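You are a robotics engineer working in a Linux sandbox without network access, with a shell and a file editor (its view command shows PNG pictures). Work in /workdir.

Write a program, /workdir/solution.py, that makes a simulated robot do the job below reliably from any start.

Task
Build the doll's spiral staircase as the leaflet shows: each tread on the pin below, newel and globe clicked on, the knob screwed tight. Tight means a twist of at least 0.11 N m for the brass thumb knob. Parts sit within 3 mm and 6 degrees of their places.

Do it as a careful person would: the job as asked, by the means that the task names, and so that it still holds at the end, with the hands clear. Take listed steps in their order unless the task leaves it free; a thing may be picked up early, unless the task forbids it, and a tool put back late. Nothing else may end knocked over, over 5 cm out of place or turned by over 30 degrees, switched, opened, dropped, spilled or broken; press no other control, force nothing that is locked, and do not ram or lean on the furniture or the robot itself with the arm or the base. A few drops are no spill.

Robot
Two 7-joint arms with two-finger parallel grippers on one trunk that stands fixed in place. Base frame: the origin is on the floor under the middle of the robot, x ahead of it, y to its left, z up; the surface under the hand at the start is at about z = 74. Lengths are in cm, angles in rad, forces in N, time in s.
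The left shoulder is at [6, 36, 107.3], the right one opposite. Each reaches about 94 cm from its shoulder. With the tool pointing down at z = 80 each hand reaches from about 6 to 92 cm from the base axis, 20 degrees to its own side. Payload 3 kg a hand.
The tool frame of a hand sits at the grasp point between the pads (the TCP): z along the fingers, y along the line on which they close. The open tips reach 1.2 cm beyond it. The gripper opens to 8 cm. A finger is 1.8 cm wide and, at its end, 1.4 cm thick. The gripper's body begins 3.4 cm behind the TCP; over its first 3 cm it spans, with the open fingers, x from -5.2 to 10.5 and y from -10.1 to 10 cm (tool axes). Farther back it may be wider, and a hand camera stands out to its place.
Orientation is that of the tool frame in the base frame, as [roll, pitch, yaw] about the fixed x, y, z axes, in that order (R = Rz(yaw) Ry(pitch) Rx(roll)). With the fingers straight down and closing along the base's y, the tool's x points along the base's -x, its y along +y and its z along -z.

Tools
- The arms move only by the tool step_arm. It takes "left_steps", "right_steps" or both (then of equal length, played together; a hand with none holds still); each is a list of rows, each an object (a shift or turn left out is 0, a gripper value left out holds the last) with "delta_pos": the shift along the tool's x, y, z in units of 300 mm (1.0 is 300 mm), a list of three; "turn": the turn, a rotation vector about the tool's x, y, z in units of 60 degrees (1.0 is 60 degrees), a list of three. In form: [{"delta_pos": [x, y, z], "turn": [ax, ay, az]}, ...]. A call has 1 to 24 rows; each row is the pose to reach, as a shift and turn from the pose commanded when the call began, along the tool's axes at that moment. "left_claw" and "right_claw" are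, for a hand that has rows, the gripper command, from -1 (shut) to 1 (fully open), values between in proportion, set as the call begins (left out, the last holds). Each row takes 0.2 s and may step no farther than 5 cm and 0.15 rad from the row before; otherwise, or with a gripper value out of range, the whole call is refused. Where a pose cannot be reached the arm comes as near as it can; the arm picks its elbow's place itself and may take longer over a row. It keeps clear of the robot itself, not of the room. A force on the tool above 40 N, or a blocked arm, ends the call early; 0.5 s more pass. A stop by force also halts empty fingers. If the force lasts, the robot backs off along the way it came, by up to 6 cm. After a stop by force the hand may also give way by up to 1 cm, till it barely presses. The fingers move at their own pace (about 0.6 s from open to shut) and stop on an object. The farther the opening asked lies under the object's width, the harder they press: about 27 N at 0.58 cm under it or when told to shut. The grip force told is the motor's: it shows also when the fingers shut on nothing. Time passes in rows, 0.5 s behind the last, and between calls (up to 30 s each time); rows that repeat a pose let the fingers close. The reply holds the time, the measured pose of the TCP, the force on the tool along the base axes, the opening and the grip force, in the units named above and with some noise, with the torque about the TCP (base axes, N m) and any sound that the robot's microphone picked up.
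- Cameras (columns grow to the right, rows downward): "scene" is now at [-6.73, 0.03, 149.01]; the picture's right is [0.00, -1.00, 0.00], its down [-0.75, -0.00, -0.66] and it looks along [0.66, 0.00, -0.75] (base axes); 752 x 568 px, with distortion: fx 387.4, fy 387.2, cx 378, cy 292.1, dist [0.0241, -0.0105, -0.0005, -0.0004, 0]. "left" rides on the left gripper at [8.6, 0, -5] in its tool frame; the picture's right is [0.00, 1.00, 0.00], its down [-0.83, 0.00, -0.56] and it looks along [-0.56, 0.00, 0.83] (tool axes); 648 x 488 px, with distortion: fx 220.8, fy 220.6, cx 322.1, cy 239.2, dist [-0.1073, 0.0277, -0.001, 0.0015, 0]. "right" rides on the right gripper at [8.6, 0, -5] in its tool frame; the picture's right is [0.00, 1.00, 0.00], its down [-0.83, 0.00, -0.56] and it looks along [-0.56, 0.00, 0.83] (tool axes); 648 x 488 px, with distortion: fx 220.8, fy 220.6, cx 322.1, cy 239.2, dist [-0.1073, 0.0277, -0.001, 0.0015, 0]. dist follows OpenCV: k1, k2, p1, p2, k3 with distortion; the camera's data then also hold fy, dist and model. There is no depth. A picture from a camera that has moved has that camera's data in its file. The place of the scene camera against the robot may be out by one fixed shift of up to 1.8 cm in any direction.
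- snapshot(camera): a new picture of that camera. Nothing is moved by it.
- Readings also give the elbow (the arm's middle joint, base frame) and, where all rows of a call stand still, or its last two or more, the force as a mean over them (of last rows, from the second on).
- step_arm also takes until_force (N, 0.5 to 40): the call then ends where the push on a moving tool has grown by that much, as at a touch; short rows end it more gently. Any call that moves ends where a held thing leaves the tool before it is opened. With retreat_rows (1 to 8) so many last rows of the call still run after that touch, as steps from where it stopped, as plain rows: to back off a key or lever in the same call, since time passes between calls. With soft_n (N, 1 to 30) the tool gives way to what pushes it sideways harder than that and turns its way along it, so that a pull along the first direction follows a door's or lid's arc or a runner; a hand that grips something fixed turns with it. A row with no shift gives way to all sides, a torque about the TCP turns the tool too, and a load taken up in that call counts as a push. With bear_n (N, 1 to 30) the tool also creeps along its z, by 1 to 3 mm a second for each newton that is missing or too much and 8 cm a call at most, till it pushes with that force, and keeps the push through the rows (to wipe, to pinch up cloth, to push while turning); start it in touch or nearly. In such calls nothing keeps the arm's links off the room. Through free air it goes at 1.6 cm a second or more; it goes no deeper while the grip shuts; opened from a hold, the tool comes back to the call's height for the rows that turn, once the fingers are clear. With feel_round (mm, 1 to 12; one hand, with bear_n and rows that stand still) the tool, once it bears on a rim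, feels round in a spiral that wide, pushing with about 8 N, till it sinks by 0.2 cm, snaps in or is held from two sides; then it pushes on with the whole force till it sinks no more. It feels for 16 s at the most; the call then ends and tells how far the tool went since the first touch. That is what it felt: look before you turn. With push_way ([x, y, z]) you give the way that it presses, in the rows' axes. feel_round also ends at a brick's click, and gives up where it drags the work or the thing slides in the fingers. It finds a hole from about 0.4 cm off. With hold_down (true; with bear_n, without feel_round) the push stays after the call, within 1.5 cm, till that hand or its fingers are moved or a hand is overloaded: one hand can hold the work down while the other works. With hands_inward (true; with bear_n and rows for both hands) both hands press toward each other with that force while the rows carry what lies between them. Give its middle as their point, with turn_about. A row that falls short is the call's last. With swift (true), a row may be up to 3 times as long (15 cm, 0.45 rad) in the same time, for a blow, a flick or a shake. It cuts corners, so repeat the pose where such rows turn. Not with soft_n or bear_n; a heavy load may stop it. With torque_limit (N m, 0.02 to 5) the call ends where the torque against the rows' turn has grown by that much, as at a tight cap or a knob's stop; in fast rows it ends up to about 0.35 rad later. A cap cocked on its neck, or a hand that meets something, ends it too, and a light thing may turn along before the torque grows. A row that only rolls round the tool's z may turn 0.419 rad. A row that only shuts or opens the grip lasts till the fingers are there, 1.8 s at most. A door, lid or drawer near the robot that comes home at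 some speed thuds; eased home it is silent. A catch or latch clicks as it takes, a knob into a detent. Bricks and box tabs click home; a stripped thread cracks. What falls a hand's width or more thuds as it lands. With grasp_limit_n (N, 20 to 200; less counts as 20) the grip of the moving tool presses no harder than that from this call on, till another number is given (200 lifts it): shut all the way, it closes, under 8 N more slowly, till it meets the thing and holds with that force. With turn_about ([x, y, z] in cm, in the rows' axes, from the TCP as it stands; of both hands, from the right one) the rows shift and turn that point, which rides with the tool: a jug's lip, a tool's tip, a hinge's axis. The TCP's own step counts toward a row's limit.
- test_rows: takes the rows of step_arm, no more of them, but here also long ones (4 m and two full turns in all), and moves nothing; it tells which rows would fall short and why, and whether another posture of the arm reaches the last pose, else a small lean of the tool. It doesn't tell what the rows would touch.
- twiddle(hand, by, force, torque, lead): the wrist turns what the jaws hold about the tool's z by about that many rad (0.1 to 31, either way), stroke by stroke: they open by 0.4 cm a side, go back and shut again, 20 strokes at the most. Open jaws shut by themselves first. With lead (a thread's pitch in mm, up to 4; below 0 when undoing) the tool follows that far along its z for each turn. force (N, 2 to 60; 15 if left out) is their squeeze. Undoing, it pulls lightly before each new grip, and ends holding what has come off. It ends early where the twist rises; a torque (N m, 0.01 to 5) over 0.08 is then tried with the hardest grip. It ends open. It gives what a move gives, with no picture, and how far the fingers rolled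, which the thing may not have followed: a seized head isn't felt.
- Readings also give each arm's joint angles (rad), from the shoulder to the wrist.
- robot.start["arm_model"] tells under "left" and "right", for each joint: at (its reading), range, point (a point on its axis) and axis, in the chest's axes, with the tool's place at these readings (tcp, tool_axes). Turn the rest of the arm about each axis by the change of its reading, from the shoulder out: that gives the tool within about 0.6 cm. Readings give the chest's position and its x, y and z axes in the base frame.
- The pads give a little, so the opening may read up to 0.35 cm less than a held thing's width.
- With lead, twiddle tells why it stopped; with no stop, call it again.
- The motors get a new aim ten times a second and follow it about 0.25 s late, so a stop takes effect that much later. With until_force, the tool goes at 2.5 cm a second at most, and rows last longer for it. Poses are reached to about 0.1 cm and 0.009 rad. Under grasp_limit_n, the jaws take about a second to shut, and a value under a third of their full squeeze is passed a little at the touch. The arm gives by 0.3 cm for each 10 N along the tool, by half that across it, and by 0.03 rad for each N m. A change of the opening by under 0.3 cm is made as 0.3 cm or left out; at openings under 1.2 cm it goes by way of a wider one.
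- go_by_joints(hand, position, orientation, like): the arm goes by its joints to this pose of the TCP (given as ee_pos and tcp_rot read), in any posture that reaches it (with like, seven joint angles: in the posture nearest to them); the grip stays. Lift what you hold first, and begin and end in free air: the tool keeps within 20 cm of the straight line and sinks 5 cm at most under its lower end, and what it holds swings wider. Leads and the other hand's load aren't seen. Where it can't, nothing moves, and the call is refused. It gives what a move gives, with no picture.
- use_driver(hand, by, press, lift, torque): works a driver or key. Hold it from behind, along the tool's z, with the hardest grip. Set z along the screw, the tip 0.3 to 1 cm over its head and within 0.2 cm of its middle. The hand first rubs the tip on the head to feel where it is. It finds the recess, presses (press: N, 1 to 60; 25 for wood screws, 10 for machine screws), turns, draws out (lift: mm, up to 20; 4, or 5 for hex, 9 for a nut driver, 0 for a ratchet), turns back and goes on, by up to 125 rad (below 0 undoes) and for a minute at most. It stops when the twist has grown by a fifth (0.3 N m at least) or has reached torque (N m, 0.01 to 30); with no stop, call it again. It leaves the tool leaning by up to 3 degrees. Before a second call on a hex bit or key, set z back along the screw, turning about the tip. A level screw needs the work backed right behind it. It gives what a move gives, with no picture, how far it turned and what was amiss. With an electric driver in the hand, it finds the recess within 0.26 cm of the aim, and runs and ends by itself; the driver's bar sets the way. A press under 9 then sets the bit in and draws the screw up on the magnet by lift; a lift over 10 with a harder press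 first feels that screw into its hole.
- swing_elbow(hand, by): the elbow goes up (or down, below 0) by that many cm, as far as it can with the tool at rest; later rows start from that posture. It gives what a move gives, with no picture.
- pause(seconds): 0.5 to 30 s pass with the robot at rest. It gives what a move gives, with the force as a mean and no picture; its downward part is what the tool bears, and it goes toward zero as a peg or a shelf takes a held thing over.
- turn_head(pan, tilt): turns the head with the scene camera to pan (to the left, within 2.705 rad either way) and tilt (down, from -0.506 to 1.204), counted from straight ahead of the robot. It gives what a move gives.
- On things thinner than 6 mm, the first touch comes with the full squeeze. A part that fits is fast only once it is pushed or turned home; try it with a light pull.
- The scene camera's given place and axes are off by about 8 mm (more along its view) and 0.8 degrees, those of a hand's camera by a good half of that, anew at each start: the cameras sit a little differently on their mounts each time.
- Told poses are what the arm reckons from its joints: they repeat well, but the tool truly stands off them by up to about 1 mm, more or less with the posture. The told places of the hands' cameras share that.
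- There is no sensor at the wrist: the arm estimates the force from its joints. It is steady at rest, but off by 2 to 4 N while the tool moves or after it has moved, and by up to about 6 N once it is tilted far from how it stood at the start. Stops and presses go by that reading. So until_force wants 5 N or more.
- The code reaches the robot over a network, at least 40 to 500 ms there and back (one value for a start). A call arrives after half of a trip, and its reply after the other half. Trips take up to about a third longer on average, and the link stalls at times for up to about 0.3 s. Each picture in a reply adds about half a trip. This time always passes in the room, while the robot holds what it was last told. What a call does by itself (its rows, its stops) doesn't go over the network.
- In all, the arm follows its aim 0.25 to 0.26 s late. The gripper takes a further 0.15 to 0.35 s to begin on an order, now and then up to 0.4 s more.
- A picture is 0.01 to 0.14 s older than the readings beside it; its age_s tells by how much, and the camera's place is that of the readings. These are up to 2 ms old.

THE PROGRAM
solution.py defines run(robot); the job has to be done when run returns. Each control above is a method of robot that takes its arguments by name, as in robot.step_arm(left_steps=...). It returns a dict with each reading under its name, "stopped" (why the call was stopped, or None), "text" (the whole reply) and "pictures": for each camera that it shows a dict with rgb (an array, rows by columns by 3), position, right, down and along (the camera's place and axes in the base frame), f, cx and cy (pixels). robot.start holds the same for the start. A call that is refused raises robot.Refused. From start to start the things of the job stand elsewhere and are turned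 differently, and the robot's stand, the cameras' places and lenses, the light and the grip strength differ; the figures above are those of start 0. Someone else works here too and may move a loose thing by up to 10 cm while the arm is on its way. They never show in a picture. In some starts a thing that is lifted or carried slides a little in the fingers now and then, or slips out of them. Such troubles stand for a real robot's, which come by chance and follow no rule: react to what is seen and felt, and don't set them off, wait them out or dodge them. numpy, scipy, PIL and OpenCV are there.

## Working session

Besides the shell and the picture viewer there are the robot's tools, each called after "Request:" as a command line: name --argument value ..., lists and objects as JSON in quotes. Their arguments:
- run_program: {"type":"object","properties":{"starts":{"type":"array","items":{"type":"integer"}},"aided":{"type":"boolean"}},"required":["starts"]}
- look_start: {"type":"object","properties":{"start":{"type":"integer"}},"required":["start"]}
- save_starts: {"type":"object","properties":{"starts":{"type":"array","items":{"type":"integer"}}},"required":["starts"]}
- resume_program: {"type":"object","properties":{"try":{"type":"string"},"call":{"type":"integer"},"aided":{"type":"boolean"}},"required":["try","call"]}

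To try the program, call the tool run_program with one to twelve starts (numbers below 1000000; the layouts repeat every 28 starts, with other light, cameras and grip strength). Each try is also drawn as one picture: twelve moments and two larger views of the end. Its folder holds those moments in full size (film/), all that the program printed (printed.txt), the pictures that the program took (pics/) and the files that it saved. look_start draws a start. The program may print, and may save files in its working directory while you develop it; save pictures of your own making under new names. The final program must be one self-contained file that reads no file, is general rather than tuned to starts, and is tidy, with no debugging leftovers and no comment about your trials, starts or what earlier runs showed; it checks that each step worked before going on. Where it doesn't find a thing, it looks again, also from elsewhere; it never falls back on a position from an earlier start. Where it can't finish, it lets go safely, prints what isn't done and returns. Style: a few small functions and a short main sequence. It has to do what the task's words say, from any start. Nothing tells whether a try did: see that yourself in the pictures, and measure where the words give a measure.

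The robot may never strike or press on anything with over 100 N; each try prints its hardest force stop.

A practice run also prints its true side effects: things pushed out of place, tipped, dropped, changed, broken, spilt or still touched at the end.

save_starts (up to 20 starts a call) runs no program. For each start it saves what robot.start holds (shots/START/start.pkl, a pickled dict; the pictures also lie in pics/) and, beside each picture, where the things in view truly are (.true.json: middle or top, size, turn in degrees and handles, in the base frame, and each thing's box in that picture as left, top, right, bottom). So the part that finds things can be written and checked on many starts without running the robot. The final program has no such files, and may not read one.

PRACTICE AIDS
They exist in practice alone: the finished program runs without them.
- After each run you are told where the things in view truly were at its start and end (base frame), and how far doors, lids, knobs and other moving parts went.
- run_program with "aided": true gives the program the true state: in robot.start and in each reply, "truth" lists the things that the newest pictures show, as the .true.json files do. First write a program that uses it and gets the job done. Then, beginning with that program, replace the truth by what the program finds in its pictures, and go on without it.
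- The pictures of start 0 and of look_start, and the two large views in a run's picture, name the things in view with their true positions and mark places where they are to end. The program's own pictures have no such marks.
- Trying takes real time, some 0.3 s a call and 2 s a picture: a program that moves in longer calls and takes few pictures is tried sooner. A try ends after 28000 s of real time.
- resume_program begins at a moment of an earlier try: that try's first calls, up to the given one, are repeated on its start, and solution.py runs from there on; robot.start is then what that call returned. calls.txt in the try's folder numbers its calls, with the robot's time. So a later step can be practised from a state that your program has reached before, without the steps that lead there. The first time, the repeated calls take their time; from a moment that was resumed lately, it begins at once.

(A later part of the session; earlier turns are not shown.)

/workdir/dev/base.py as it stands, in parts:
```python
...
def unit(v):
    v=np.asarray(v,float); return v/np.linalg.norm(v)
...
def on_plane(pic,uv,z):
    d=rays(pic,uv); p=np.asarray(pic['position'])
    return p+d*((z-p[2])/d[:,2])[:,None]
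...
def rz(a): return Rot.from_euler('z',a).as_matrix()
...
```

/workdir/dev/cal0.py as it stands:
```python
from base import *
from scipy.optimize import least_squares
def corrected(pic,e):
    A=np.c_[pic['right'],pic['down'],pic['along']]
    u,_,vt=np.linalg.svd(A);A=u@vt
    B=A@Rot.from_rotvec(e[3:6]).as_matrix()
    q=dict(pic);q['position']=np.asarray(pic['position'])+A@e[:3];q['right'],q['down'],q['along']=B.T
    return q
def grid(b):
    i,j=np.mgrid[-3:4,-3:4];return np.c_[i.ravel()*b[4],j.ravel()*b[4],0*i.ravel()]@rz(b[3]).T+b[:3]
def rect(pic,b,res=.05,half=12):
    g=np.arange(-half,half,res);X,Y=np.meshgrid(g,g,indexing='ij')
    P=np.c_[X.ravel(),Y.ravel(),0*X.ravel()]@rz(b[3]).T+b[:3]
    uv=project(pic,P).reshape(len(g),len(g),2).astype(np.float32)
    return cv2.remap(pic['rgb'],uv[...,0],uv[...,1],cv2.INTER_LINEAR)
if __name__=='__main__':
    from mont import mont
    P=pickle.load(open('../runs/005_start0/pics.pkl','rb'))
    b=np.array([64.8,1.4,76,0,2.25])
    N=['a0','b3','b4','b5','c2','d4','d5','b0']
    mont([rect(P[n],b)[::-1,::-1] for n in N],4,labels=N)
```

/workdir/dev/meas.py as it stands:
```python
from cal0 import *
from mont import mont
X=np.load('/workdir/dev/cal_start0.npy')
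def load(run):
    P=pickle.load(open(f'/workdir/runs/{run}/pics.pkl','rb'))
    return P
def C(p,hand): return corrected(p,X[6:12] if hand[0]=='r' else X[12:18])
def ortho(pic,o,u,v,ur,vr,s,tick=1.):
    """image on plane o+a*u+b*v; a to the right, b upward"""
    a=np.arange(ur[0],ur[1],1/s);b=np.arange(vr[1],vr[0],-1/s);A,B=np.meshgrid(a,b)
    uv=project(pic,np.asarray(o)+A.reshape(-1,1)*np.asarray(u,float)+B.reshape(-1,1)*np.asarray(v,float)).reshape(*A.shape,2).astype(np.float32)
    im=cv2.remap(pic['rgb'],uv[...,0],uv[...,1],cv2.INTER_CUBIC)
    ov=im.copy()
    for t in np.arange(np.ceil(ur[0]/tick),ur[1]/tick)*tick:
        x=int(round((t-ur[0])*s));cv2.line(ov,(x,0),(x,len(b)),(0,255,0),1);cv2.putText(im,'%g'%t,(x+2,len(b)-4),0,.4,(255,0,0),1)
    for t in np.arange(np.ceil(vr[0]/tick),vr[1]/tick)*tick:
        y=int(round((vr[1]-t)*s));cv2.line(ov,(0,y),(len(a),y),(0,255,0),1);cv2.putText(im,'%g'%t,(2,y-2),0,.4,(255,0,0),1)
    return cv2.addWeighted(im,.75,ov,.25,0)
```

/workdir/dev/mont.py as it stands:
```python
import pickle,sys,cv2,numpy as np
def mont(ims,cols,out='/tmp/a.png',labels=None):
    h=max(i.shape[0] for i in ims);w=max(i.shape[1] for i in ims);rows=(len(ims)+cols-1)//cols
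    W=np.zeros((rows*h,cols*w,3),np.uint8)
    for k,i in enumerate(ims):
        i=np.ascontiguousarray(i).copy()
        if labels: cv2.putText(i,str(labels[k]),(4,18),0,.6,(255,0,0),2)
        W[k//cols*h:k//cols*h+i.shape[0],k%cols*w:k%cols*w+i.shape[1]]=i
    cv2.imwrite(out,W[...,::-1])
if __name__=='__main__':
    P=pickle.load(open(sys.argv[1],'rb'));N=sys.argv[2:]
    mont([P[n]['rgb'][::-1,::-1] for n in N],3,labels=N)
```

View /tmp/a.png

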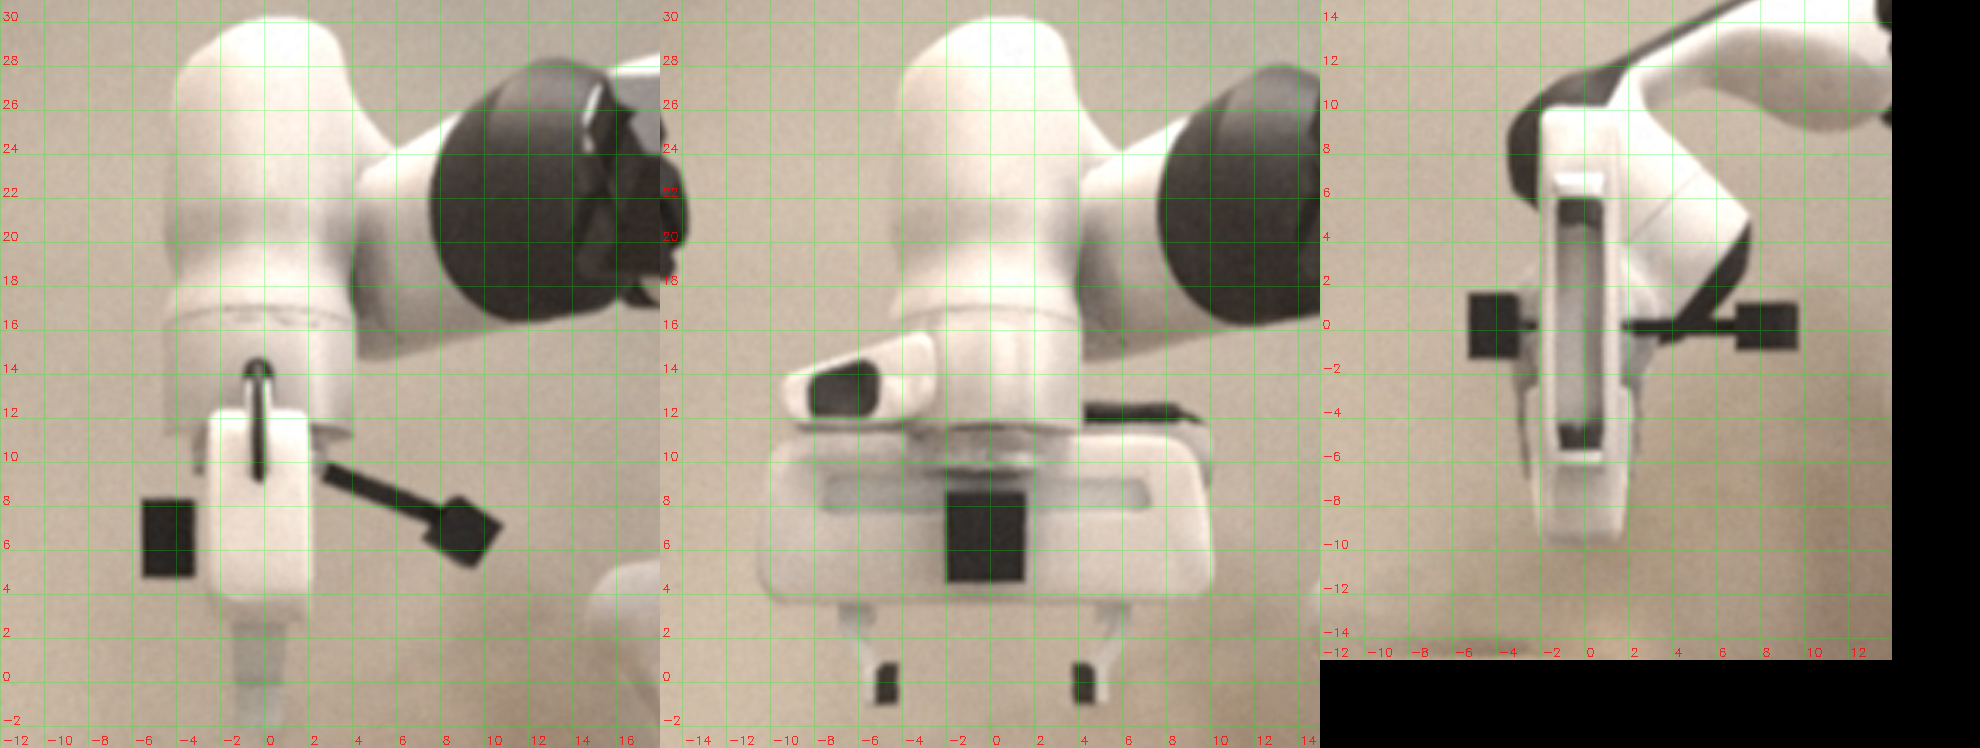

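```bash
cd /workdir/dev; python3 - <<'EOF'
from meas import *
P=load('005_start0');Q=load('006_start0')
yaw=np.radians(23);u=rz(yaw)[:,0];v=rz(yaw)[:,1]
# hub guess
print(on_plane(C(P['a1'],'r'),[(647-353.7,487-301)],76.4))
o=on_plane(C(P['a1'],'r'),[(647-353.7,487-301)],76.4)[0];o[2]=74.9
ims=[ortho(C(P['a1'],'r'),o+[0,0,.5],u,v,(-1.5,8.5),(-3.5,3.5),95)]
ims.append(ortho(C(P['a1'],'r'),o+[0,0,6.7],u,v,(3.5,8.5),(-3.5,3.5),95))
yaw=np.radians(-83);u=rz(yaw)[:,0];v=rz(yaw)[:,1]
o=np.array([49.1,31.5,74.9])-3.05*u
ims.append(ortho(C(Q['g2'],'l'),o,u,[0,0,1],(-1.5,8.5),(-.5,8),80))
ims.append(ortho(C(Q['g0'],'l'),o+[0,0,.5],u,v,(-1.5,8.5),(-3.5,3.5),95))
mont(ims,2)
EOF
```

```text
[[ 46.71715105 -29.78350736  76.4       ]]
```

View /tmp/a.png

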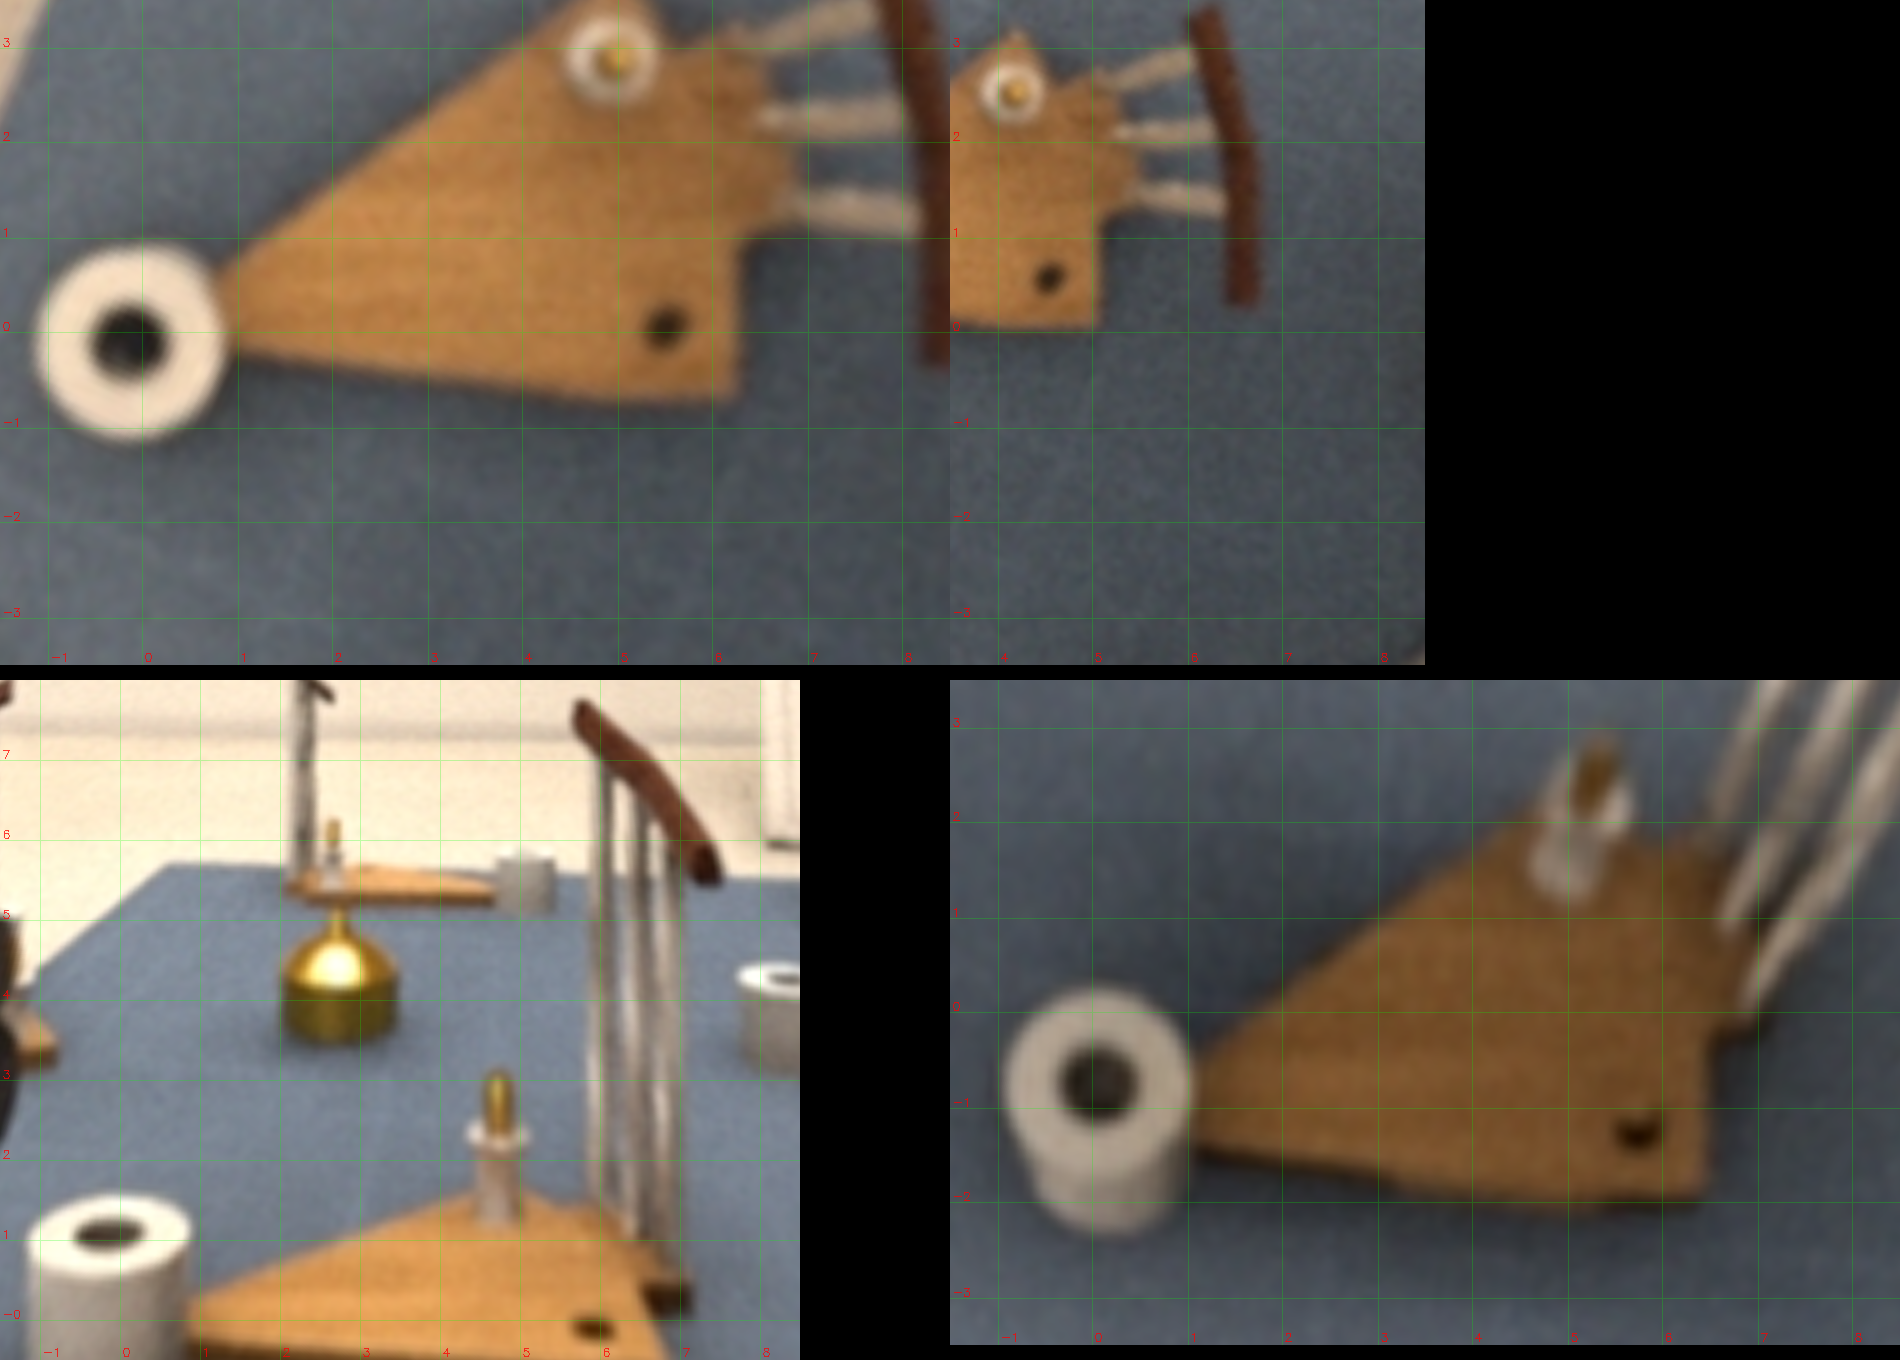

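```bash
cd /workdir/dev; python3 - <<'EOF'
from meas import *
P=load('005_start0');Q=load('006_start0')
def side(p,o,ur,vr,s,tick=.5):
    o=np.array(o,float);d=unit((o-p['position'])*[1,1,0]);return ortho(p,o,np.cross(d,[0,0,1]),[0,0,1],ur,vr,s,tick)
ims=[side(C(Q['r9'],'r'),[66.2,1.9,97],(-1.5,1.5),(-4,4),90),
 side(C(Q['h0'],'l'),[66.2,1.9,97],(-1.5,1.5),(-4,4),90),
 side(C(P['b2'],'r'),[48.8,1.4,74.9],(-1.5,1.5),(-.5,7.5),90),
 side(C(P['b2'],'r'),[53.3,4.2,74.9],(-1.5,1.5),(-.5,7.5),90),
 side(C(P['a6'],'r'),[59.3,-24,74.9],(-1.5,1.5),(-.5,7.5),90),
 side(C(P['d2'],'l'),[59.1,33.1,74.9],(-1.5,1.5),(-.5,7.5),90),
 side(C(Q['g2'],'l'),[44.1,28.0,74.9],(-1.5,1.5),(-1.5,6.5),90)]
a=np.hstack([i[:720,:270] for i in ims])
b=X[:3].copy()
ims=[ortho(C(Q[n],n),b,[0,-1,0],[1,0,0],(-10.5,10.5),(-10,10),31,1) for n in ('l4','r1','l2')]
c=np.hstack(ims)
mont([a,c],1)
EOF
```

```text
(no output)
```

View /tmp/a.png

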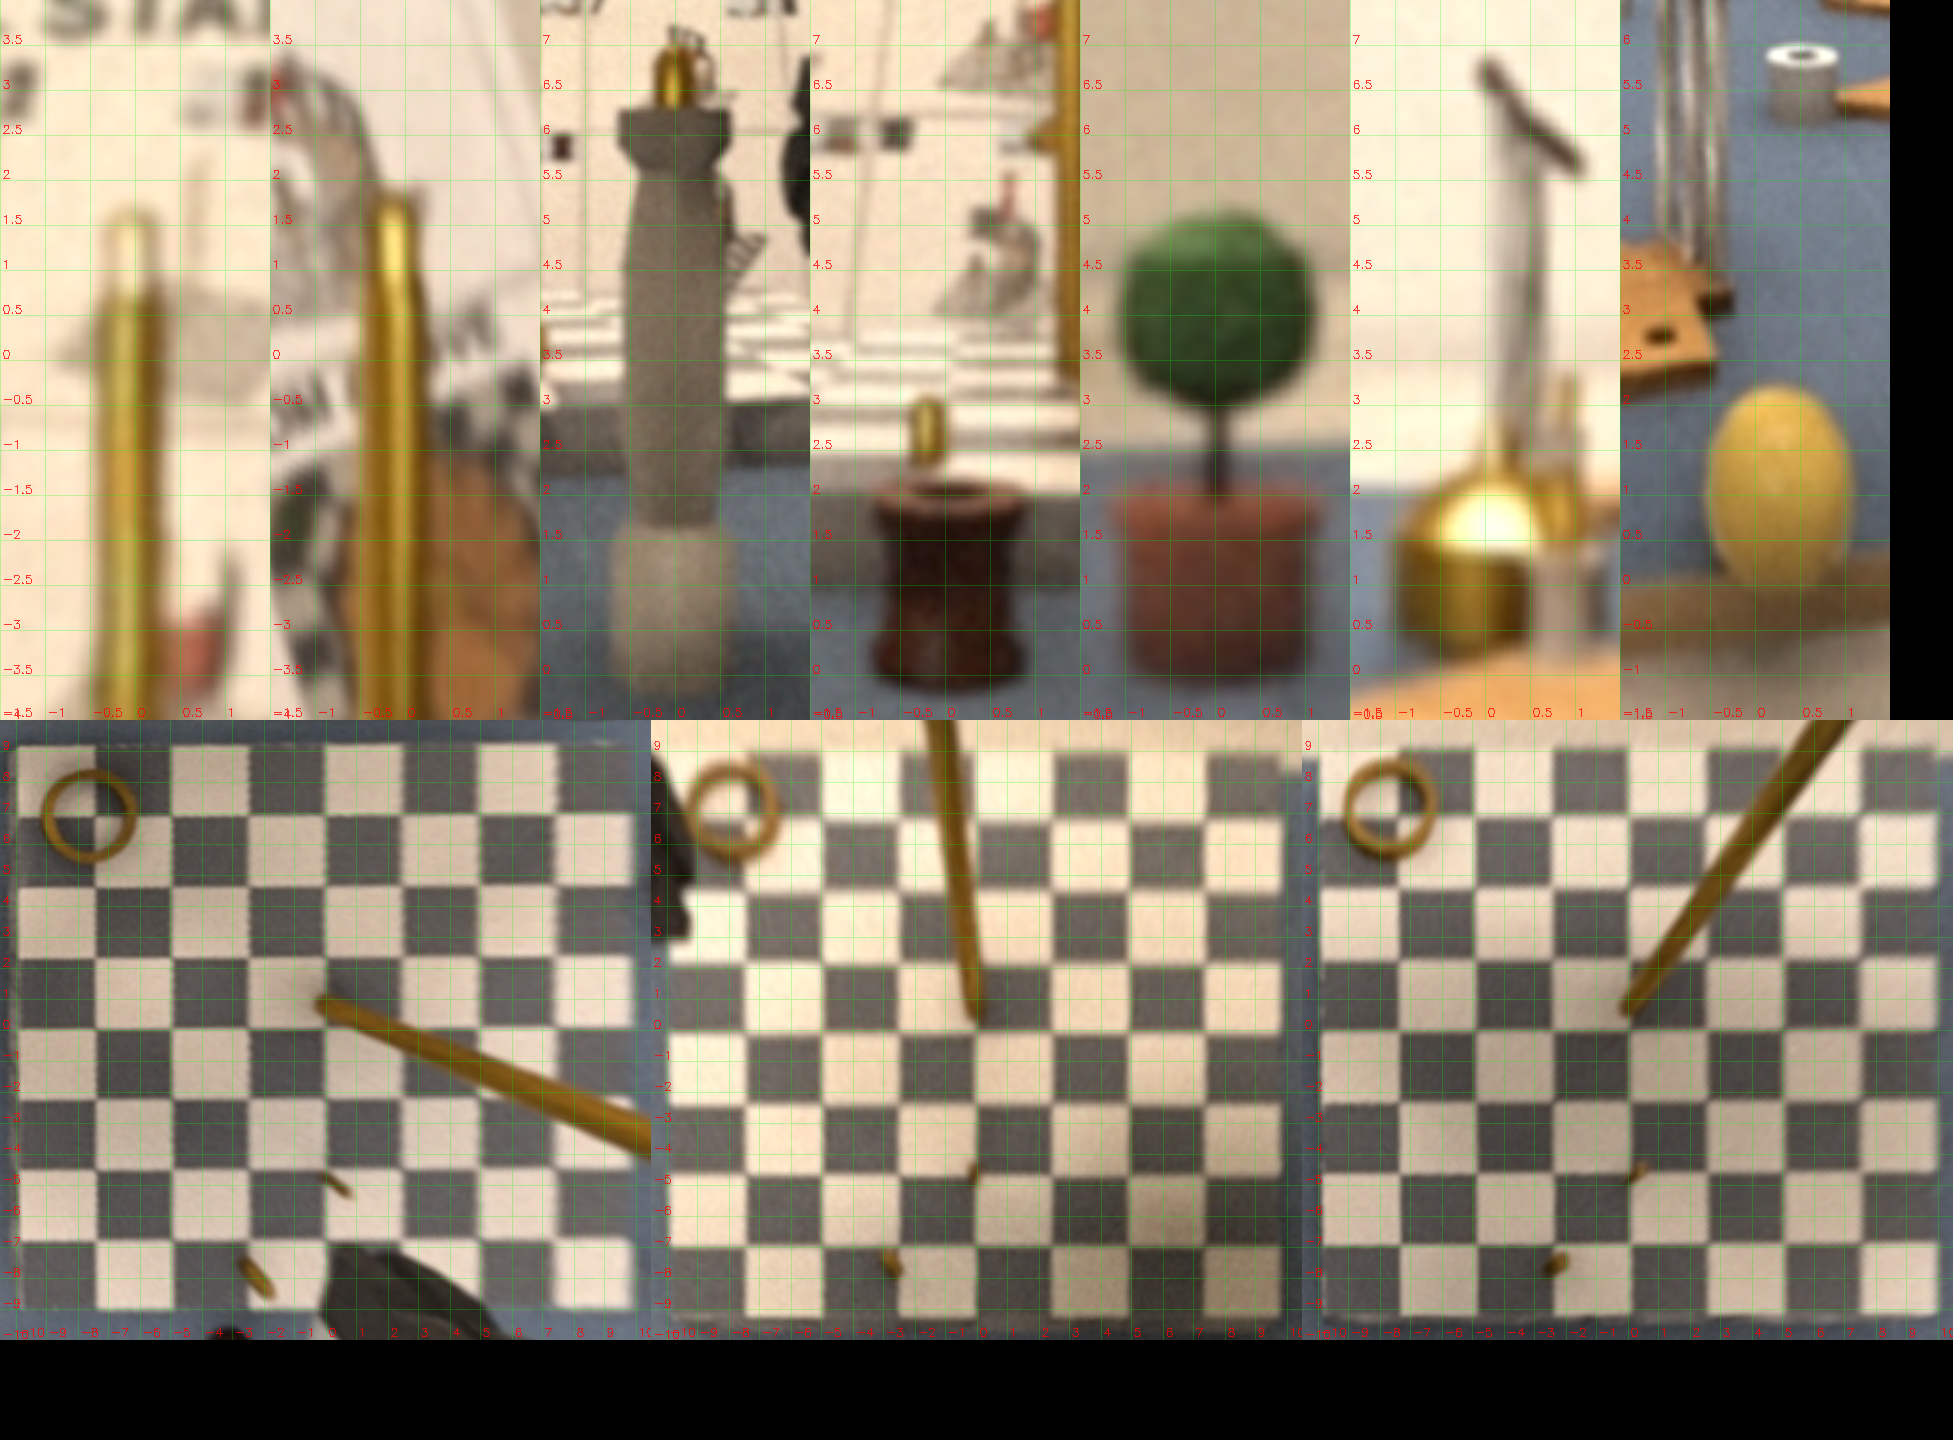

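```bash
mkdir -p /workdir/src; cd /workdir/src; cat > p1_geometry.py <<'EOF'
"""Builds the doll's spiral staircase in the order of its leaflet.

Lengths are in cm. A pose is a 4 x 4 matrix in the robot's base frame. The
chequered floor calibrates the hand cameras; every part is then found by fitting
a model of its outline to pictures, on the table, in the hand and in its place.
"""
import itertools

import cv2
import numpy as np
from scipy.optimize import least_squares
from scipy.spatial.transform import Rotation

UP = np.array([0.0, 0.0, 1.0])
HANDS = ("left", "right")


class Trouble(Exception):
    """A step did not work out."""


# ---------------------------------------------------------------- geometry

def unit(v):
    v = np.asarray(v, float)
    return v / np.maximum(np.linalg.norm(v, axis=-1, keepdims=True), 1e-12)


def pose(at=(0, 0, 0), axes=np.eye(3)):
    matrix = np.eye(4)
    matrix[:3, :3], matrix[:3, 3] = axes, at
    return matrix


def turn(vector):
    return Rotation.from_rotvec(vector).as_matrix()


def turn_vector(axes):
    return Rotation.from_matrix(axes).as_rotvec()


def about(axis, degrees):
    """The pose that turns about the x, y or z axis."""
    return pose(axes=turn(np.radians(degrees) * np.eye(3)["xyz".index(axis)]))


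def shift(x=0.0, y=0.0, z=0.0):
    return pose((x, y, z))


def inverse(matrix):
    return pose(-matrix[:3, :3].T @ matrix[:3, 3], matrix[:3, :3].T)


def carry(matrix, points):
    return np.asarray(points, float) @ matrix[:3, :3].T + matrix[:3, 3]


def polar(radius, degrees, z=0.0):
    angle = np.radians(degrees)
    return np.stack(np.broadcast_arrays(radius * np.cos(angle), radius * np.sin(angle), z), -1)


def heading(matrix):
    return np.degrees(np.arctan2(matrix[1, 0], matrix[0, 0]))


def lean(matrix):
    return np.degrees(np.arccos(np.clip(matrix[2, 2], -1, 1)))


def wrap(degrees):
    return (degrees + 180) % 360 - 180


def apart(a, b):
    """Distance and angle (degrees) between two poses."""
    angle = np.linalg.norm(turn_vector(a[:3, :3].T @ b[:3, :3]))
    return np.linalg.norm(a[:3, 3] - b[:3, 3]), np.degrees(angle)


def tool(at, facing, tilt=0.0):
    """A tool pointing down, its camera toward `facing` and raised by `tilt` degrees."""
    return pose(at) @ about("z", facing) @ about("y", -tilt) @ about("x", 180)


EOF
cat > p2_view.py <<'EOF'
# ---------------------------------------------------------------- pictures

class View:
    """A picture, its camera and the pose of the hand that took it."""

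    def __init__(self, picture, hand=None, tool_pose=None, opening=8.0):
        self.rgb = np.asarray(picture["rgb"], np.float32)
        self.hand, self.tool, self.opening = hand, tool_pose, opening
        self.focus = np.array([picture["f"], picture.get("fy", picture["f"])])
        self.centre = np.array([picture["cx"], picture["cy"]])
        self.dist = np.array(picture.get("dist", np.zeros(5)), float)
        u, _, vt = np.linalg.svd(np.c_[picture["right"], picture["down"], picture["along"]])
        self.told = self.camera = pose(picture["position"], u @ vt)

    def correct(self, mount):
        """Applies the error of the camera's mount: a shift and a turn."""
        self.camera = self.told @ pose(mount[:3], turn(mount[3:]))
        return self

    @property
    def eye(self):
        return self.camera[:3, 3]

    def project(self, points):
        local = (np.asarray(points, float) - self.eye) @ self.camera[:3, :3]
        depth = np.maximum(local[..., 2], 0.3)
        x, y = np.clip(local[..., 0] / depth, -3, 3), np.clip(local[..., 1] / depth, -3, 3)
        k1, k2, p1, p2, k3 = self.dist
        r = x * x + y * y
        gain = 1 + r * (k1 + r * (k2 + r * k3))
        bent = (x * gain + 2 * p1 * x * y + p2 * (r + 2 * x * x),
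                y * gain + 2 * p2 * x * y + p1 * (r + 2 * y * y))
        return np.stack(bent, -1) * self.focus + self.centre

    def rays(self, pixels):
        flat = ((np.asarray(pixels, float) - self.centre) / self.focus).reshape(-1, 1, 2)
        xy = cv2.undistortPointsIter(flat, np.eye(3), self.dist, None, None, (3, 30, 1e-9))
        return unit(np.c_[xy[:, 0], np.ones(len(xy))] @ self.camera[:3, :3].T)

    def on_level(self, pixels, z):
        rays = self.rays(pixels)
        return self.eye + rays * (z - self.eye[2]) / np.minimum(rays[:, 2:], -1e-3)

    def inside(self, pixels, margin=0):
        size = np.array(self.rgb.shape[1::-1]) - 1
        return np.all((pixels >= margin) & (pixels <= size - margin), -1)


def sample(image, pixels):
    """Values of an image at a 2-d array of places; 0 outside it."""
    return cv2.remap(image, pixels.astype(np.float32), None, cv2.INTER_LINEAR)


def plan_view(view, image, frame, half, step):
    """An image laid flat on the x-y plane of a frame; rows run along its x."""
    x, y = np.meshgrid(*(np.arange(-h, h + step / 2, step) for h in half), indexing="ij")
    return sample(image, view.project(carry(frame, np.stack([x, y, 0 * x], -1))))


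EOF
cat > p3_floor.py <<'EOF'
# ---------------------------------------------------------------- the chequered floor

SQUARE = np.array([2.3, 2.475])
FLOOR_HEIGHT = 2.5


def chequer(points):
    """+1 on a light square, -1 on a dark one, 0 beside the floor."""
    cells = np.floor(points / SQUARE)
    return np.where(np.all((cells >= -4) & (cells < 4), -1), 1 - 2 * (cells.sum(-1) % 2), 0)


def spot_floor(view, table_z):
    """How well the chequers show in a picture (0 to 1), and their rough pose."""
    step, half, reach = 0.4, np.array([48.0, 56.0]), 13.2
    middle = shift(65, 0, table_z + FLOOR_HEIGHT)
    light = np.log(plan_view(view, view.rgb.mean(2), middle, half, step) + 20)
    light = np.tanh(4 * (light - cv2.GaussianBlur(light, (0, 0), 2.5 / step)))
    line = np.arange(-reach, reach + step / 2, step)
    grid = np.stack(np.meshgrid(line, line, indexing="ij"), -1)
    best = (0.0, None)
    for yaw in range(-90, 90, 3):
        pattern = chequer(grid @ about("z", yaw)[:2, :2]).astype(np.float32)
        match = cv2.matchTemplate(light, pattern, cv2.TM_CCORR) / np.abs(pattern).sum()
        if match.max() > best[0]:
            at = np.array(np.unravel_index(match.argmax(), match.shape)) * step + reach - half
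            best = (match.max(), middle @ shift(*at) @ about("z", yaw))
    return best


def chequer_corners(view, floor):
    """The corners seen near their expected places: on the floor, and in the picture."""
    step, half, size, slack = 0.05, 10.0, 12, 18
    flat = plan_view(view, view.rgb.mean(2), floor, (half, half), step)
    signs = np.sign(np.arange(-size, size + 1, dtype=np.float32))
    corners, seen = [], []
    for cell in itertools.product(range(-3, 4), repeat=2):
        row, col = np.rint((cell * SQUARE + half) / step).astype(int)
        span = size + slack
        patch = flat[row - span:row + span + 1, col - span:col + span + 1]
        match = cv2.matchTemplate(patch, np.outer(signs, signs), cv2.TM_CCOEFF_NORMED)
        _, top, _, at = cv2.minMaxLoc(match * (-1) ** (sum(cell) % 2))
        if top > 0.82:
            guess = np.float32([[[col + at[0] - slack, row + at[1] - slack]]])
            exact = cv2.cornerSubPix(flat, guess, (8, 8), (-1, -1), (3, 30, 0.01))[0, 0]
            corners.append([*(cell * SQUARE), 0])
            seen.append([*(exact[::-1] * step - half), 0])
    return np.reshape(corners, (-1, 3)), view.project(carry(floor, np.reshape(seen, (-1, 3))))


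def calibrate(views, table_z):
    """The pose of the floor's middle and each hand camera's mounting error."""
    spotted = [(view, *spot_floor(view, table_z)) for view in views]
    rough = max(spotted, key=lambda entry: entry[1])[2]
    guesses = {view: floor if heading(inverse(rough) @ floor) ** 2 < 90 ** 2 else floor @ about("z", 180)
               for view, score, floor in spotted if score > 0.3 and apart(floor, rough)[0] < 2.2}

    def unpack(x):
        return rough @ pose(x[:3]) @ about("z", x[3]), dict(zip(HANDS, x[4:].reshape(2, 6)))

    def misfit(x):
        floor, mounts = unpack(x)
        errors = [(view.correct(mounts[view.hand]).project(carry(floor, corners)) - pixels).ravel()
                  for view, corners, pixels in seen]
        return np.concatenate(errors + [x[4:] / np.tile([0.5] * 3 + [0.01] * 3, 2)])

    x = np.zeros(16)
    for _ in range(2):
        seen = [(view, *chequer_corners(view, floor)) for view, floor in guesses.items()]
        seen = [entry for entry in seen if len(entry[1]) >= 12]
        if any(sum(entry[0].hand == hand for entry in seen) < 3 for hand in HANDS):
            raise Trouble("the chequered floor does not show well enough")
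        x = least_squares(misfit, x, loss="soft_l1", f_scale=0.5, x_scale="jac").x
        floor, mounts = unpack(x)
        guesses = {view.correct(mounts[view.hand]): floor for view in views}
    if np.median(np.abs(misfit(x))) > 0.8:
        raise Trouble("the pictures of the chequered floor disagree")
    return floor, mounts


EOF
cd /workdir/dev; cat > build.py <<'EOF'
import glob,sys
def source(extra=None,skip=()):
    s=''.join(open(f).read() for f in sorted(glob.glob('/workdir/src/p*.py')) if not any(k in f for k in skip))
    if extra: s+='\n\n'+open(extra).read()
    return s
if __name__=='__main__':
    open('/workdir/solution.py','w').write(source(sys.argv[1] if len(sys.argv)>1 else None).rstrip()+'\n')
EOF
cat > sol.py <<'EOF'
from build import source
open('/tmp/_sol_src.py','w').write(source())
exec(compile(source(),'/tmp/_sol_src.py','exec'))
import pickle,json,time,glob,sys
from mont import mont
np.set_printoptions(precision=3,suppress=True,linewidth=170)
EOF
python3 - <<'EOF'
from sol import *
for i in range(28):
    s=pickle.load(open(f'../shots/{i}/start.pkl','rb'));t=time.time()
    out=[]
    for c,p in s['pictures'].items():
        sc,f=spot_floor(View(p),74)
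        out.append('%s %.2f %s %4.0f'%(c,sc,f[:2,3].round(1),heading(f)))
    print(i,' | '.join(out),'%.1fs'%(time.time()-t))
EOF
```

```text
0 scene 0.67 [64.6  2.8]    0 | right 0.59 [65.4  2. ]    0 | left 0.58 [65.8  2. ]    0 0.2s
1 scene 0.63 [61.4  0.4]    0 | right 0.56 [60.2  0.4]    0 | left 0.64 [59.8  1.6]    0 0.2s
2 scene 0.62 [65.4  4.8]    0 | right 0.70 [65.8  2. ]    0 | left 0.69 [66.2  1.6]    0 0.2s
3 scene 0.67 [54.2  6.8]    0 | right 0.57 [55.4  6. ]    0 | left 0.70 [55.   6.8]    0 0.2s
4 scene 0.57 [68.2 -6.4]    0 | right 0.64 [70.2 -7.6]    0 | left 0.62 [71. -8.]    0 0.2s
5 scene 0.60 [69.  -0.4]    0 | right 0.67 [70.2 -2.4]    0 | left 0.70 [70.2 -2.4]    0 0.2s
6 scene 0.62 [ 63. -12.]    0 | right 0.66 [ 64.6 -12.8]    0 | left 0.67 [ 65.  -12.8]    0 0.2s
7 scene 0.65 [74.6  3.2]    0 | right 0.63 [75.8  1.6]    0 | left 0.37 [75.   3.2]    0 0.2s
8 scene 0.56 [59.4 -2.8]    0 | right 0.65 [61.  -3.2]    0 | left 0.62 [60.2 -3.2]    0 0.2s
9 scene 0.68 [53.8 -8.4]    0 | right 0.64 [54.6 -7.2]    0 | left 0.66 [54.6 -7.2]    0 0.2s
10 scene 0.65 [59.4  2.4]    0 | right 0.67 [59.8  1.6]    0 | left 0.76 [60.2  1.6]    0 0.2s
11 scene 0.60 [68.2 -7.2]    0 | right 0.74 [70.2 -8. ]    0 | left 0.63 [70.6 -8. ]    0 0.2s
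12 scene 0.62 [77.  -6.8]    0 | right 0.50 [74.6 -8.8]    0 | left 0.66 [75.8 -7.6]    0 0.2s
13 scene 0.62 [75.8 -0.4]    0 | right 0.63 [75.8 -2.8]    0 | left 0.54 [75.  -2.4]    0 0.2s
14 scene 0.63 [76.2 -3.6]    0 | right 0.55 [74.6 -4.4]    0 | left 0.55 [75.8 -3.6]    0 0.2s
15 scene 0.66 [65.8  1.2]    0 | right 0.67 [65.   1.2]    0 | left 0.62 [64.6  2. ]    0 0.2s
16 scene 0.62 [64.6 -7.2]    0 | right 0.68 [65.8 -8.4]    0 | left 0.67 [65.8 -8. ]    0 0.2s
17 scene 0.63 [73.4 -8.4]    0 | right 0.61 [74.2 -8.4]    0 | left 0.57 [75.  -8.4]    0 0.2s
18 scene 0.63 [71.  -8.4]    0 | right 0.55 [71. -8.]    0 | left 0.68 [70.6 -6.8]    0 0.2s
19 scene 0.63 [64.6  1.2]    0 | right 0.65 [65.8  2. ]    0 | left 0.70 [65.8  1.2]    0 0.2s
20 scene 0.64 [ 77.  -12.4]    0 | right 0.50 [ 74.6 -14. ]    0 | left 0.58 [ 76.6 -12.4]    0 0.2s
21 scene 0.66 [73.8 -8.4]    0 | right 0.60 [75.4 -7.6]    0 | left 0.52 [75.8 -7.6]    0 0.2s
22 scene 0.63 [71.8  7.6]    0 | right 0.66 [70.2  7.2]    0 | left 0.65 [69.8  7.6]    0 0.2s
23 scene 0.59 [53.   0.8]    0 | right 0.61 [55.4  1.6]    0 | left 0.68 [55.8  1.6]    0 0.2s
24 scene 0.62 [76.2 -3.2]    0 | right 0.63 [74.6 -4. ]    0 | left 0.55 [74.6 -2.8]    0 0.2s
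25 scene 0.66 [69.4 -5.2]    0 | right 0.40 [69.8 -9.2]    0 | left 0.70 [70.6 -8. ]    0 0.2s
26 scene 0.64 [63.4  2.8]    0 | right 0.60 [65.4  1.2]    0 | left 0.63 [65.4  2.4]    0 0.2s
27 scene 0.61 [55.   8.4]    0 | right 0.69 [55.   6.8]    0 | left 0.66 [55.8  7.6]    0 0.2s
```

```bash
cd /workdir/src; cat > p6_arm.py <<'EOF'
# ---------------------------------------------------------------- arms

DOWN = about("x", 180)[:3, :3]
EASY_POSTURE = np.array([0.0, 0.2, 0.0, 1.9, 0.0, 1.0, 0.0])


def swing_and_twist(axes):
    """Splits a tool's attitude into a lean from straight down and a turn about the vertical."""
    hinge = np.cross(-UP, axes[:, 2])
    swing = unit(hinge) * np.arctan2(np.linalg.norm(hinge), -axes[2, 2])
    return swing, heading(turn(-swing) @ axes)


def eased(length):
    """Shares of a move that is `length` full-speed rows long, with a soft start and stop."""
    count = int(np.ceil(1.6 * length)) + 1
    return (1 - np.cos(np.linspace(0, np.pi, count + 1)[1:])) / 2


def line(start, goal, shares):
    spin = turn_vector(start[:3, :3].T @ goal[:3, :3])
    return [pose(start[:3, 3] + s * (goal[:3, 3] - start[:3, 3]), start[:3, :3] @ turn(s * spin))
            for s in shares]


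def rows_from(start, path):
    steps = [inverse(start) @ goal for goal in path]
    return [{"delta_pos": (step[:3, 3] / 30).tolist(),
             "turn": (turn_vector(step[:3, :3]) / (np.pi / 3)).tolist()} for step in steps]


class Arm:
    """One arm: its readings, its kinematics, its moves and its camera."""

    def __init__(self, robot, hand):
        self.robot, self.hand, self.mount = robot, hand, np.zeros(6)
        self.side = 1 if hand == "left" else -1
        model = robot.start["arm_model"][hand]
        chest = pose(robot.start["chest position"], np.transpose(robot.start["chest axes"]))
        self.rest, self.limits = np.array(model["at"]), np.array(model["range"])
        self.pivots = carry(chest, model["point"])
        self.hinges = unit(np.array(model["axis"]) @ chest[:3, :3].T)
        self.rest_tool = chest @ pose(model["tcp"], np.transpose(model["tool_axes"]))
        self.read(robot.start)

    def read(self, reply):
        angles = reply[self.hand + "_tcp_rot"]
        self.pose = pose(reply[self.hand + "_ee_pos"], Rotation.from_euler("xyz", angles).as_matrix())
        self.joints = np.array(reply[self.hand + "_joint angles"])
        self.force = np.array(reply[self.hand + "_force"])
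        self.opening = reply[self.hand + "_grip_width"]
        return reply

    def forward(self, joints):
        """Tool poses, and the places and axes of the joints, for rows of joint angles."""
        frame = np.tile(np.eye(4), (len(joints), 1, 1))
        pivots, hinges = [], []
        for pivot, hinge, angle in zip(self.pivots, self.hinges, (joints - self.rest).T):
            pivots.append(frame[:, :3, :3] @ pivot + frame[:, :3, 3])
            hinges.append(frame[:, :3, :3] @ hinge)
            step = np.tile(np.eye(4), (len(joints), 1, 1))
            step[:, :3, :3] = turn(angle[:, None] * hinge)
            step[:, :3, 3] = pivot - step[:, :3, :3] @ pivot
            frame = frame @ step
        return frame @ self.rest_tool, np.stack(pivots, 1), np.stack(hinges, 1)

    def postures(self, goals):
        """Elbow-up joint angles for tool poses, the joints' places, and the reach to spare in cm."""
        goals = np.reshape(goals, (-1, 4, 4))
        joints = np.tile(EASY_POSTURE, (len(goals), 1))
        towards = goals[:, :3, 3] - 20 * goals[:, :3, 2] - self.pivots[0]
        joints[:, 0] = np.arctan2(towards[:, 1], towards[:, 0]) * self.hinges[0, 2]
        weights = np.array([1, 1, 0.25, 1, 1, 1])
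        for _ in range(25):
            tools, pivots, hinges = self.forward(joints)
            error = np.c_[goals[:, :3, 3] - tools[:, :3, 3], 30 * np.cross(tools[:, :3, 2], goals[:, :3, 2])]
            pointing = hinges - (hinges @ tools[:, :3, 2:3]) * tools[:, None, :3, 2]
            effect = np.concatenate([np.cross(hinges, tools[:, None, :3, 3] - pivots), 30 * pointing], 2)
            effect = effect[:, :6] * weights[:, None]
            push = np.linalg.solve(effect.transpose(0, 2, 1) @ effect + 4 * np.eye(6), error[..., None])
            step = (effect @ push)[..., 0] * weights
            joints[:, :6] += step / np.maximum(1, 2 * np.abs(step).max(1, keepdims=True))
            joints = np.clip(joints, *self.limits.T)
            joints[:, 3] = np.maximum(joints[:, 3], 0.5)
        tools, pivots, hinges = self.forward(joints)
        roll = np.arctan2(np.sum(np.cross(tools[:, :3, 0], goals[:, :3, 0]) * hinges[:, 6], 1),
                          np.sum(tools[:, :3, 0] * goals[:, :3, 0], 1))
        middle = self.limits[6].mean()
        joints[:, 6] = middle + np.radians(wrap(np.degrees(roll - middle)))
        stretch = np.linalg.norm(self.pivots[3] - self.pivots[0]) + np.linalg.norm(self.pivots[4] - self.pivots[3])
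        spare = stretch - np.linalg.norm(pivots[:, 4] - pivots[:, 0], axis=1) - np.linalg.norm(error, axis=1)
        to_limit = np.minimum(joints - self.limits[:, 0], self.limits[:, 1] - joints).min(1)
        return joints, pivots, np.minimum.reduce([spare, 15 * (to_limit - 0.1), 15 * (joints[:, 5] - 0.2)])

    def sweep(self, start, goal, count=None):
        """A straight path on which the wrist rolls the way that its joint allows."""
        (swing, twist), (end_swing, end_twist) = swing_and_twist(start[:3, :3]), swing_and_twist(goal[:3, :3])
        joints = self.postures([start, goal])[0]
        roll = self.side * np.degrees(np.diff(joints[:, 6] - joints[:, 0])[0])
        roll += wrap(end_twist - twist - roll)
        angle = abs(np.radians(roll)) + np.linalg.norm(end_swing - swing)
        shares = np.linspace(0, 1, count + 1)[1:] if count else eased(max(apart(start, goal)[0] / 4.8, angle / 0.145))
        return [pose(start[:3, 3] + s * (goal[:3, 3] - start[:3, 3]),
                     turn(swing + s * (end_swing - swing)) @ about("z", twist + s * roll)[:3, :3] @ DOWN)
                for s in shares]

    def follow(self, path, opening=None, **options):
        """Runs through a path; the last reply tells if it was stopped."""
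        if opening is not None:
            options[self.hand + "_claw"] = float(np.clip(opening / 4 - 1, -1, 1))
        start = self.pose
        for first in range(0, len(path), 24):
            chunk = path[first:first + 24]
            reply = self.read(self.robot.step_arm(**{self.hand + "_steps": rows_from(start, chunk)}, **options))
            if reply["stopped"] or apart(self.pose, chunk[-1])[0] > 1.0:
                break
            start = chunk[-1]
        return reply

    def glide(self, goal, pace=4.5, **options):
        """Moves straight, by at most `pace` cm a row."""
        distance, angle = apart(self.pose, goal)
        return self.follow(line(self.pose, goal, eased(max(distance / pace, angle / 8))) + [goal], **options)

    def view(self):
        reply = self.read(self.robot.snapshot(camera=self.hand))
        return View(reply["pictures"][self.hand], self.hand, self.pose, self.opening).correct(self.mount)


EOF
cd /workdir/dev; cat > x_survey.py <<'EOF'
import pickle
CAMERA=np.array([8.6,0,-5.])
def camera_pose(eye,facing,tilt):
    t=tool((0,0,0),facing,tilt); t[:3,3]=np.array(eye)-t[:3,:3]@CAMERA; return t
def run(robot):
    arms={h:Arm(robot,h) for h in HANDS}
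    sc,floor=max((spot_floor(View(p),74) for p in robot.start['pictures'].values()),key=lambda e:e[0])
    c=floor[:3,3]
    out=[]
    def go(a,g):
        j,_,sp=a.postures([g])
        r=a.follow(a.sweep(a.pose,g)+[g])
        d=apart(a.pose,g)
        if d[0]>.3 or r['stopped']: print('OFF',a.hand,g[:3,3],d,sp,r['stopped'],r['text'][-200:])
        out_j.append((a.hand,g,j[0],a.joints,sp[0]))
    out_j=[]
    def snap(a,name):
        r=a.read(robot.snapshot(camera=a.hand))
        out.append(dict(name=name,pic=r['pictures'][a.hand],hand=a.hand,tool=a.pose,opening=a.opening,truth=r.get('truth')))
    for a in arms.values():
        g=a.pose.copy();g[2,3]=max(g[2,3],105);a.glide(g)
        go(a,tool((40,42*a.side,108),180))
    for a in arms.values():
        s=a.side
        for name,eye,f,t in [('s',(-24,32,34),180,5),('s',(-10,32,33),180,0),('s',(-10,15,33),180,0),('s',(-24,12,34),180,5),
                             ('c',(-18,0,33),180,25),('c',(-24,2,25),180,-25),('c',(-18,4,21),170,0),('c',(-12,12,21),135,5),('c',(-2,17,21),95,5),('c',(-6,18,33),110,30)]:
            go(a,camera_pose(c+np.array(eye)*[1,s,1],f*s,t)); snap(a,name)
        go(a,tool((40,42*a.side,108),180))
    pickle.dump((out,out_j),open('survey.pkl','wb'))
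    views=[View(o['pic'],o['hand'],o['tool']) for o in out]
    floor,m=calibrate(views,74);print(floor[:3,3],heading(floor),m)
EOF
python3 build.py x_survey.py; python3 - <<'EOF'
from sol import *
class R: pass
r=R();r.start=pickle.load(open('../shots/0/start.pkl','rb'))
for h in HANDS:
    a=Arm(r,h);t=time.time();j,p,s=a.postures([a.pose,tool((70,0,100),270,40),tool((80,0,100),0,40),tool((90,0,100),180,0)]);print(j,a.joints,s,time.time()-t)
    print(a.pose.round(2)); print(tool(a.pose[:3,3],180).round(2))
EOF
```

```text
[[ 0.233 -0.34   0.     2.65   0.002  0.831  0.234]
 [ 0.385  0.536  0.021  1.604  0.847  0.891  1.456]
 [ 0.485  0.707 -0.027  1.419 -0.662  0.463 -2.156]
 [ 0.405  1.443 -0.     0.5    0.     1.926  0.521]] [ 0.127 -0.342  0.108  2.651  0.051  0.831  0.197] [  4.304   7.811   3.944 -41.772] 0.007825613021850586
[[-1.   -0.    0.   44.91]
 [-0.    1.   -0.   26.75]
 [ 0.   -0.   -1.   99.35]
 [ 0.    0.    0.    1.  ]]
[[-1.    0.    0.   44.91]
 [ 0.    1.    0.   26.75]
 [ 0.    0.   -1.   99.35]
 [ 0.    0.    0.    1.  ]]
[[ 0.277 -0.196  0.     2.219  0.002  1.118  0.277]
 [ 0.697  1.23  -0.069  0.5   -0.526  1.973 -0.958]
 [ 0.486  0.707 -0.027  1.419 -0.662  0.463 -2.155]
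 [ 0.405  1.442  0.     0.5   -0.     1.919  0.518]] [ 0.183 -0.195  0.089  2.218  0.021  1.117  0.262] [ 10.774  -8.366   3.947 -41.534] 0.006498098373413086
[[ -1.     0.     0.    53.04]
 [  0.     1.     0.   -22.61]
 [  0.     0.    -1.   109.83]
 [  0.     0.     0.     1.  ]]
[[ -1.     0.     0.    53.04]
 [  0.     1.     0.   -22.61]
 [  0.     0.    -1.   109.83]
 [  0.     0.     0.     1.  ]]
```

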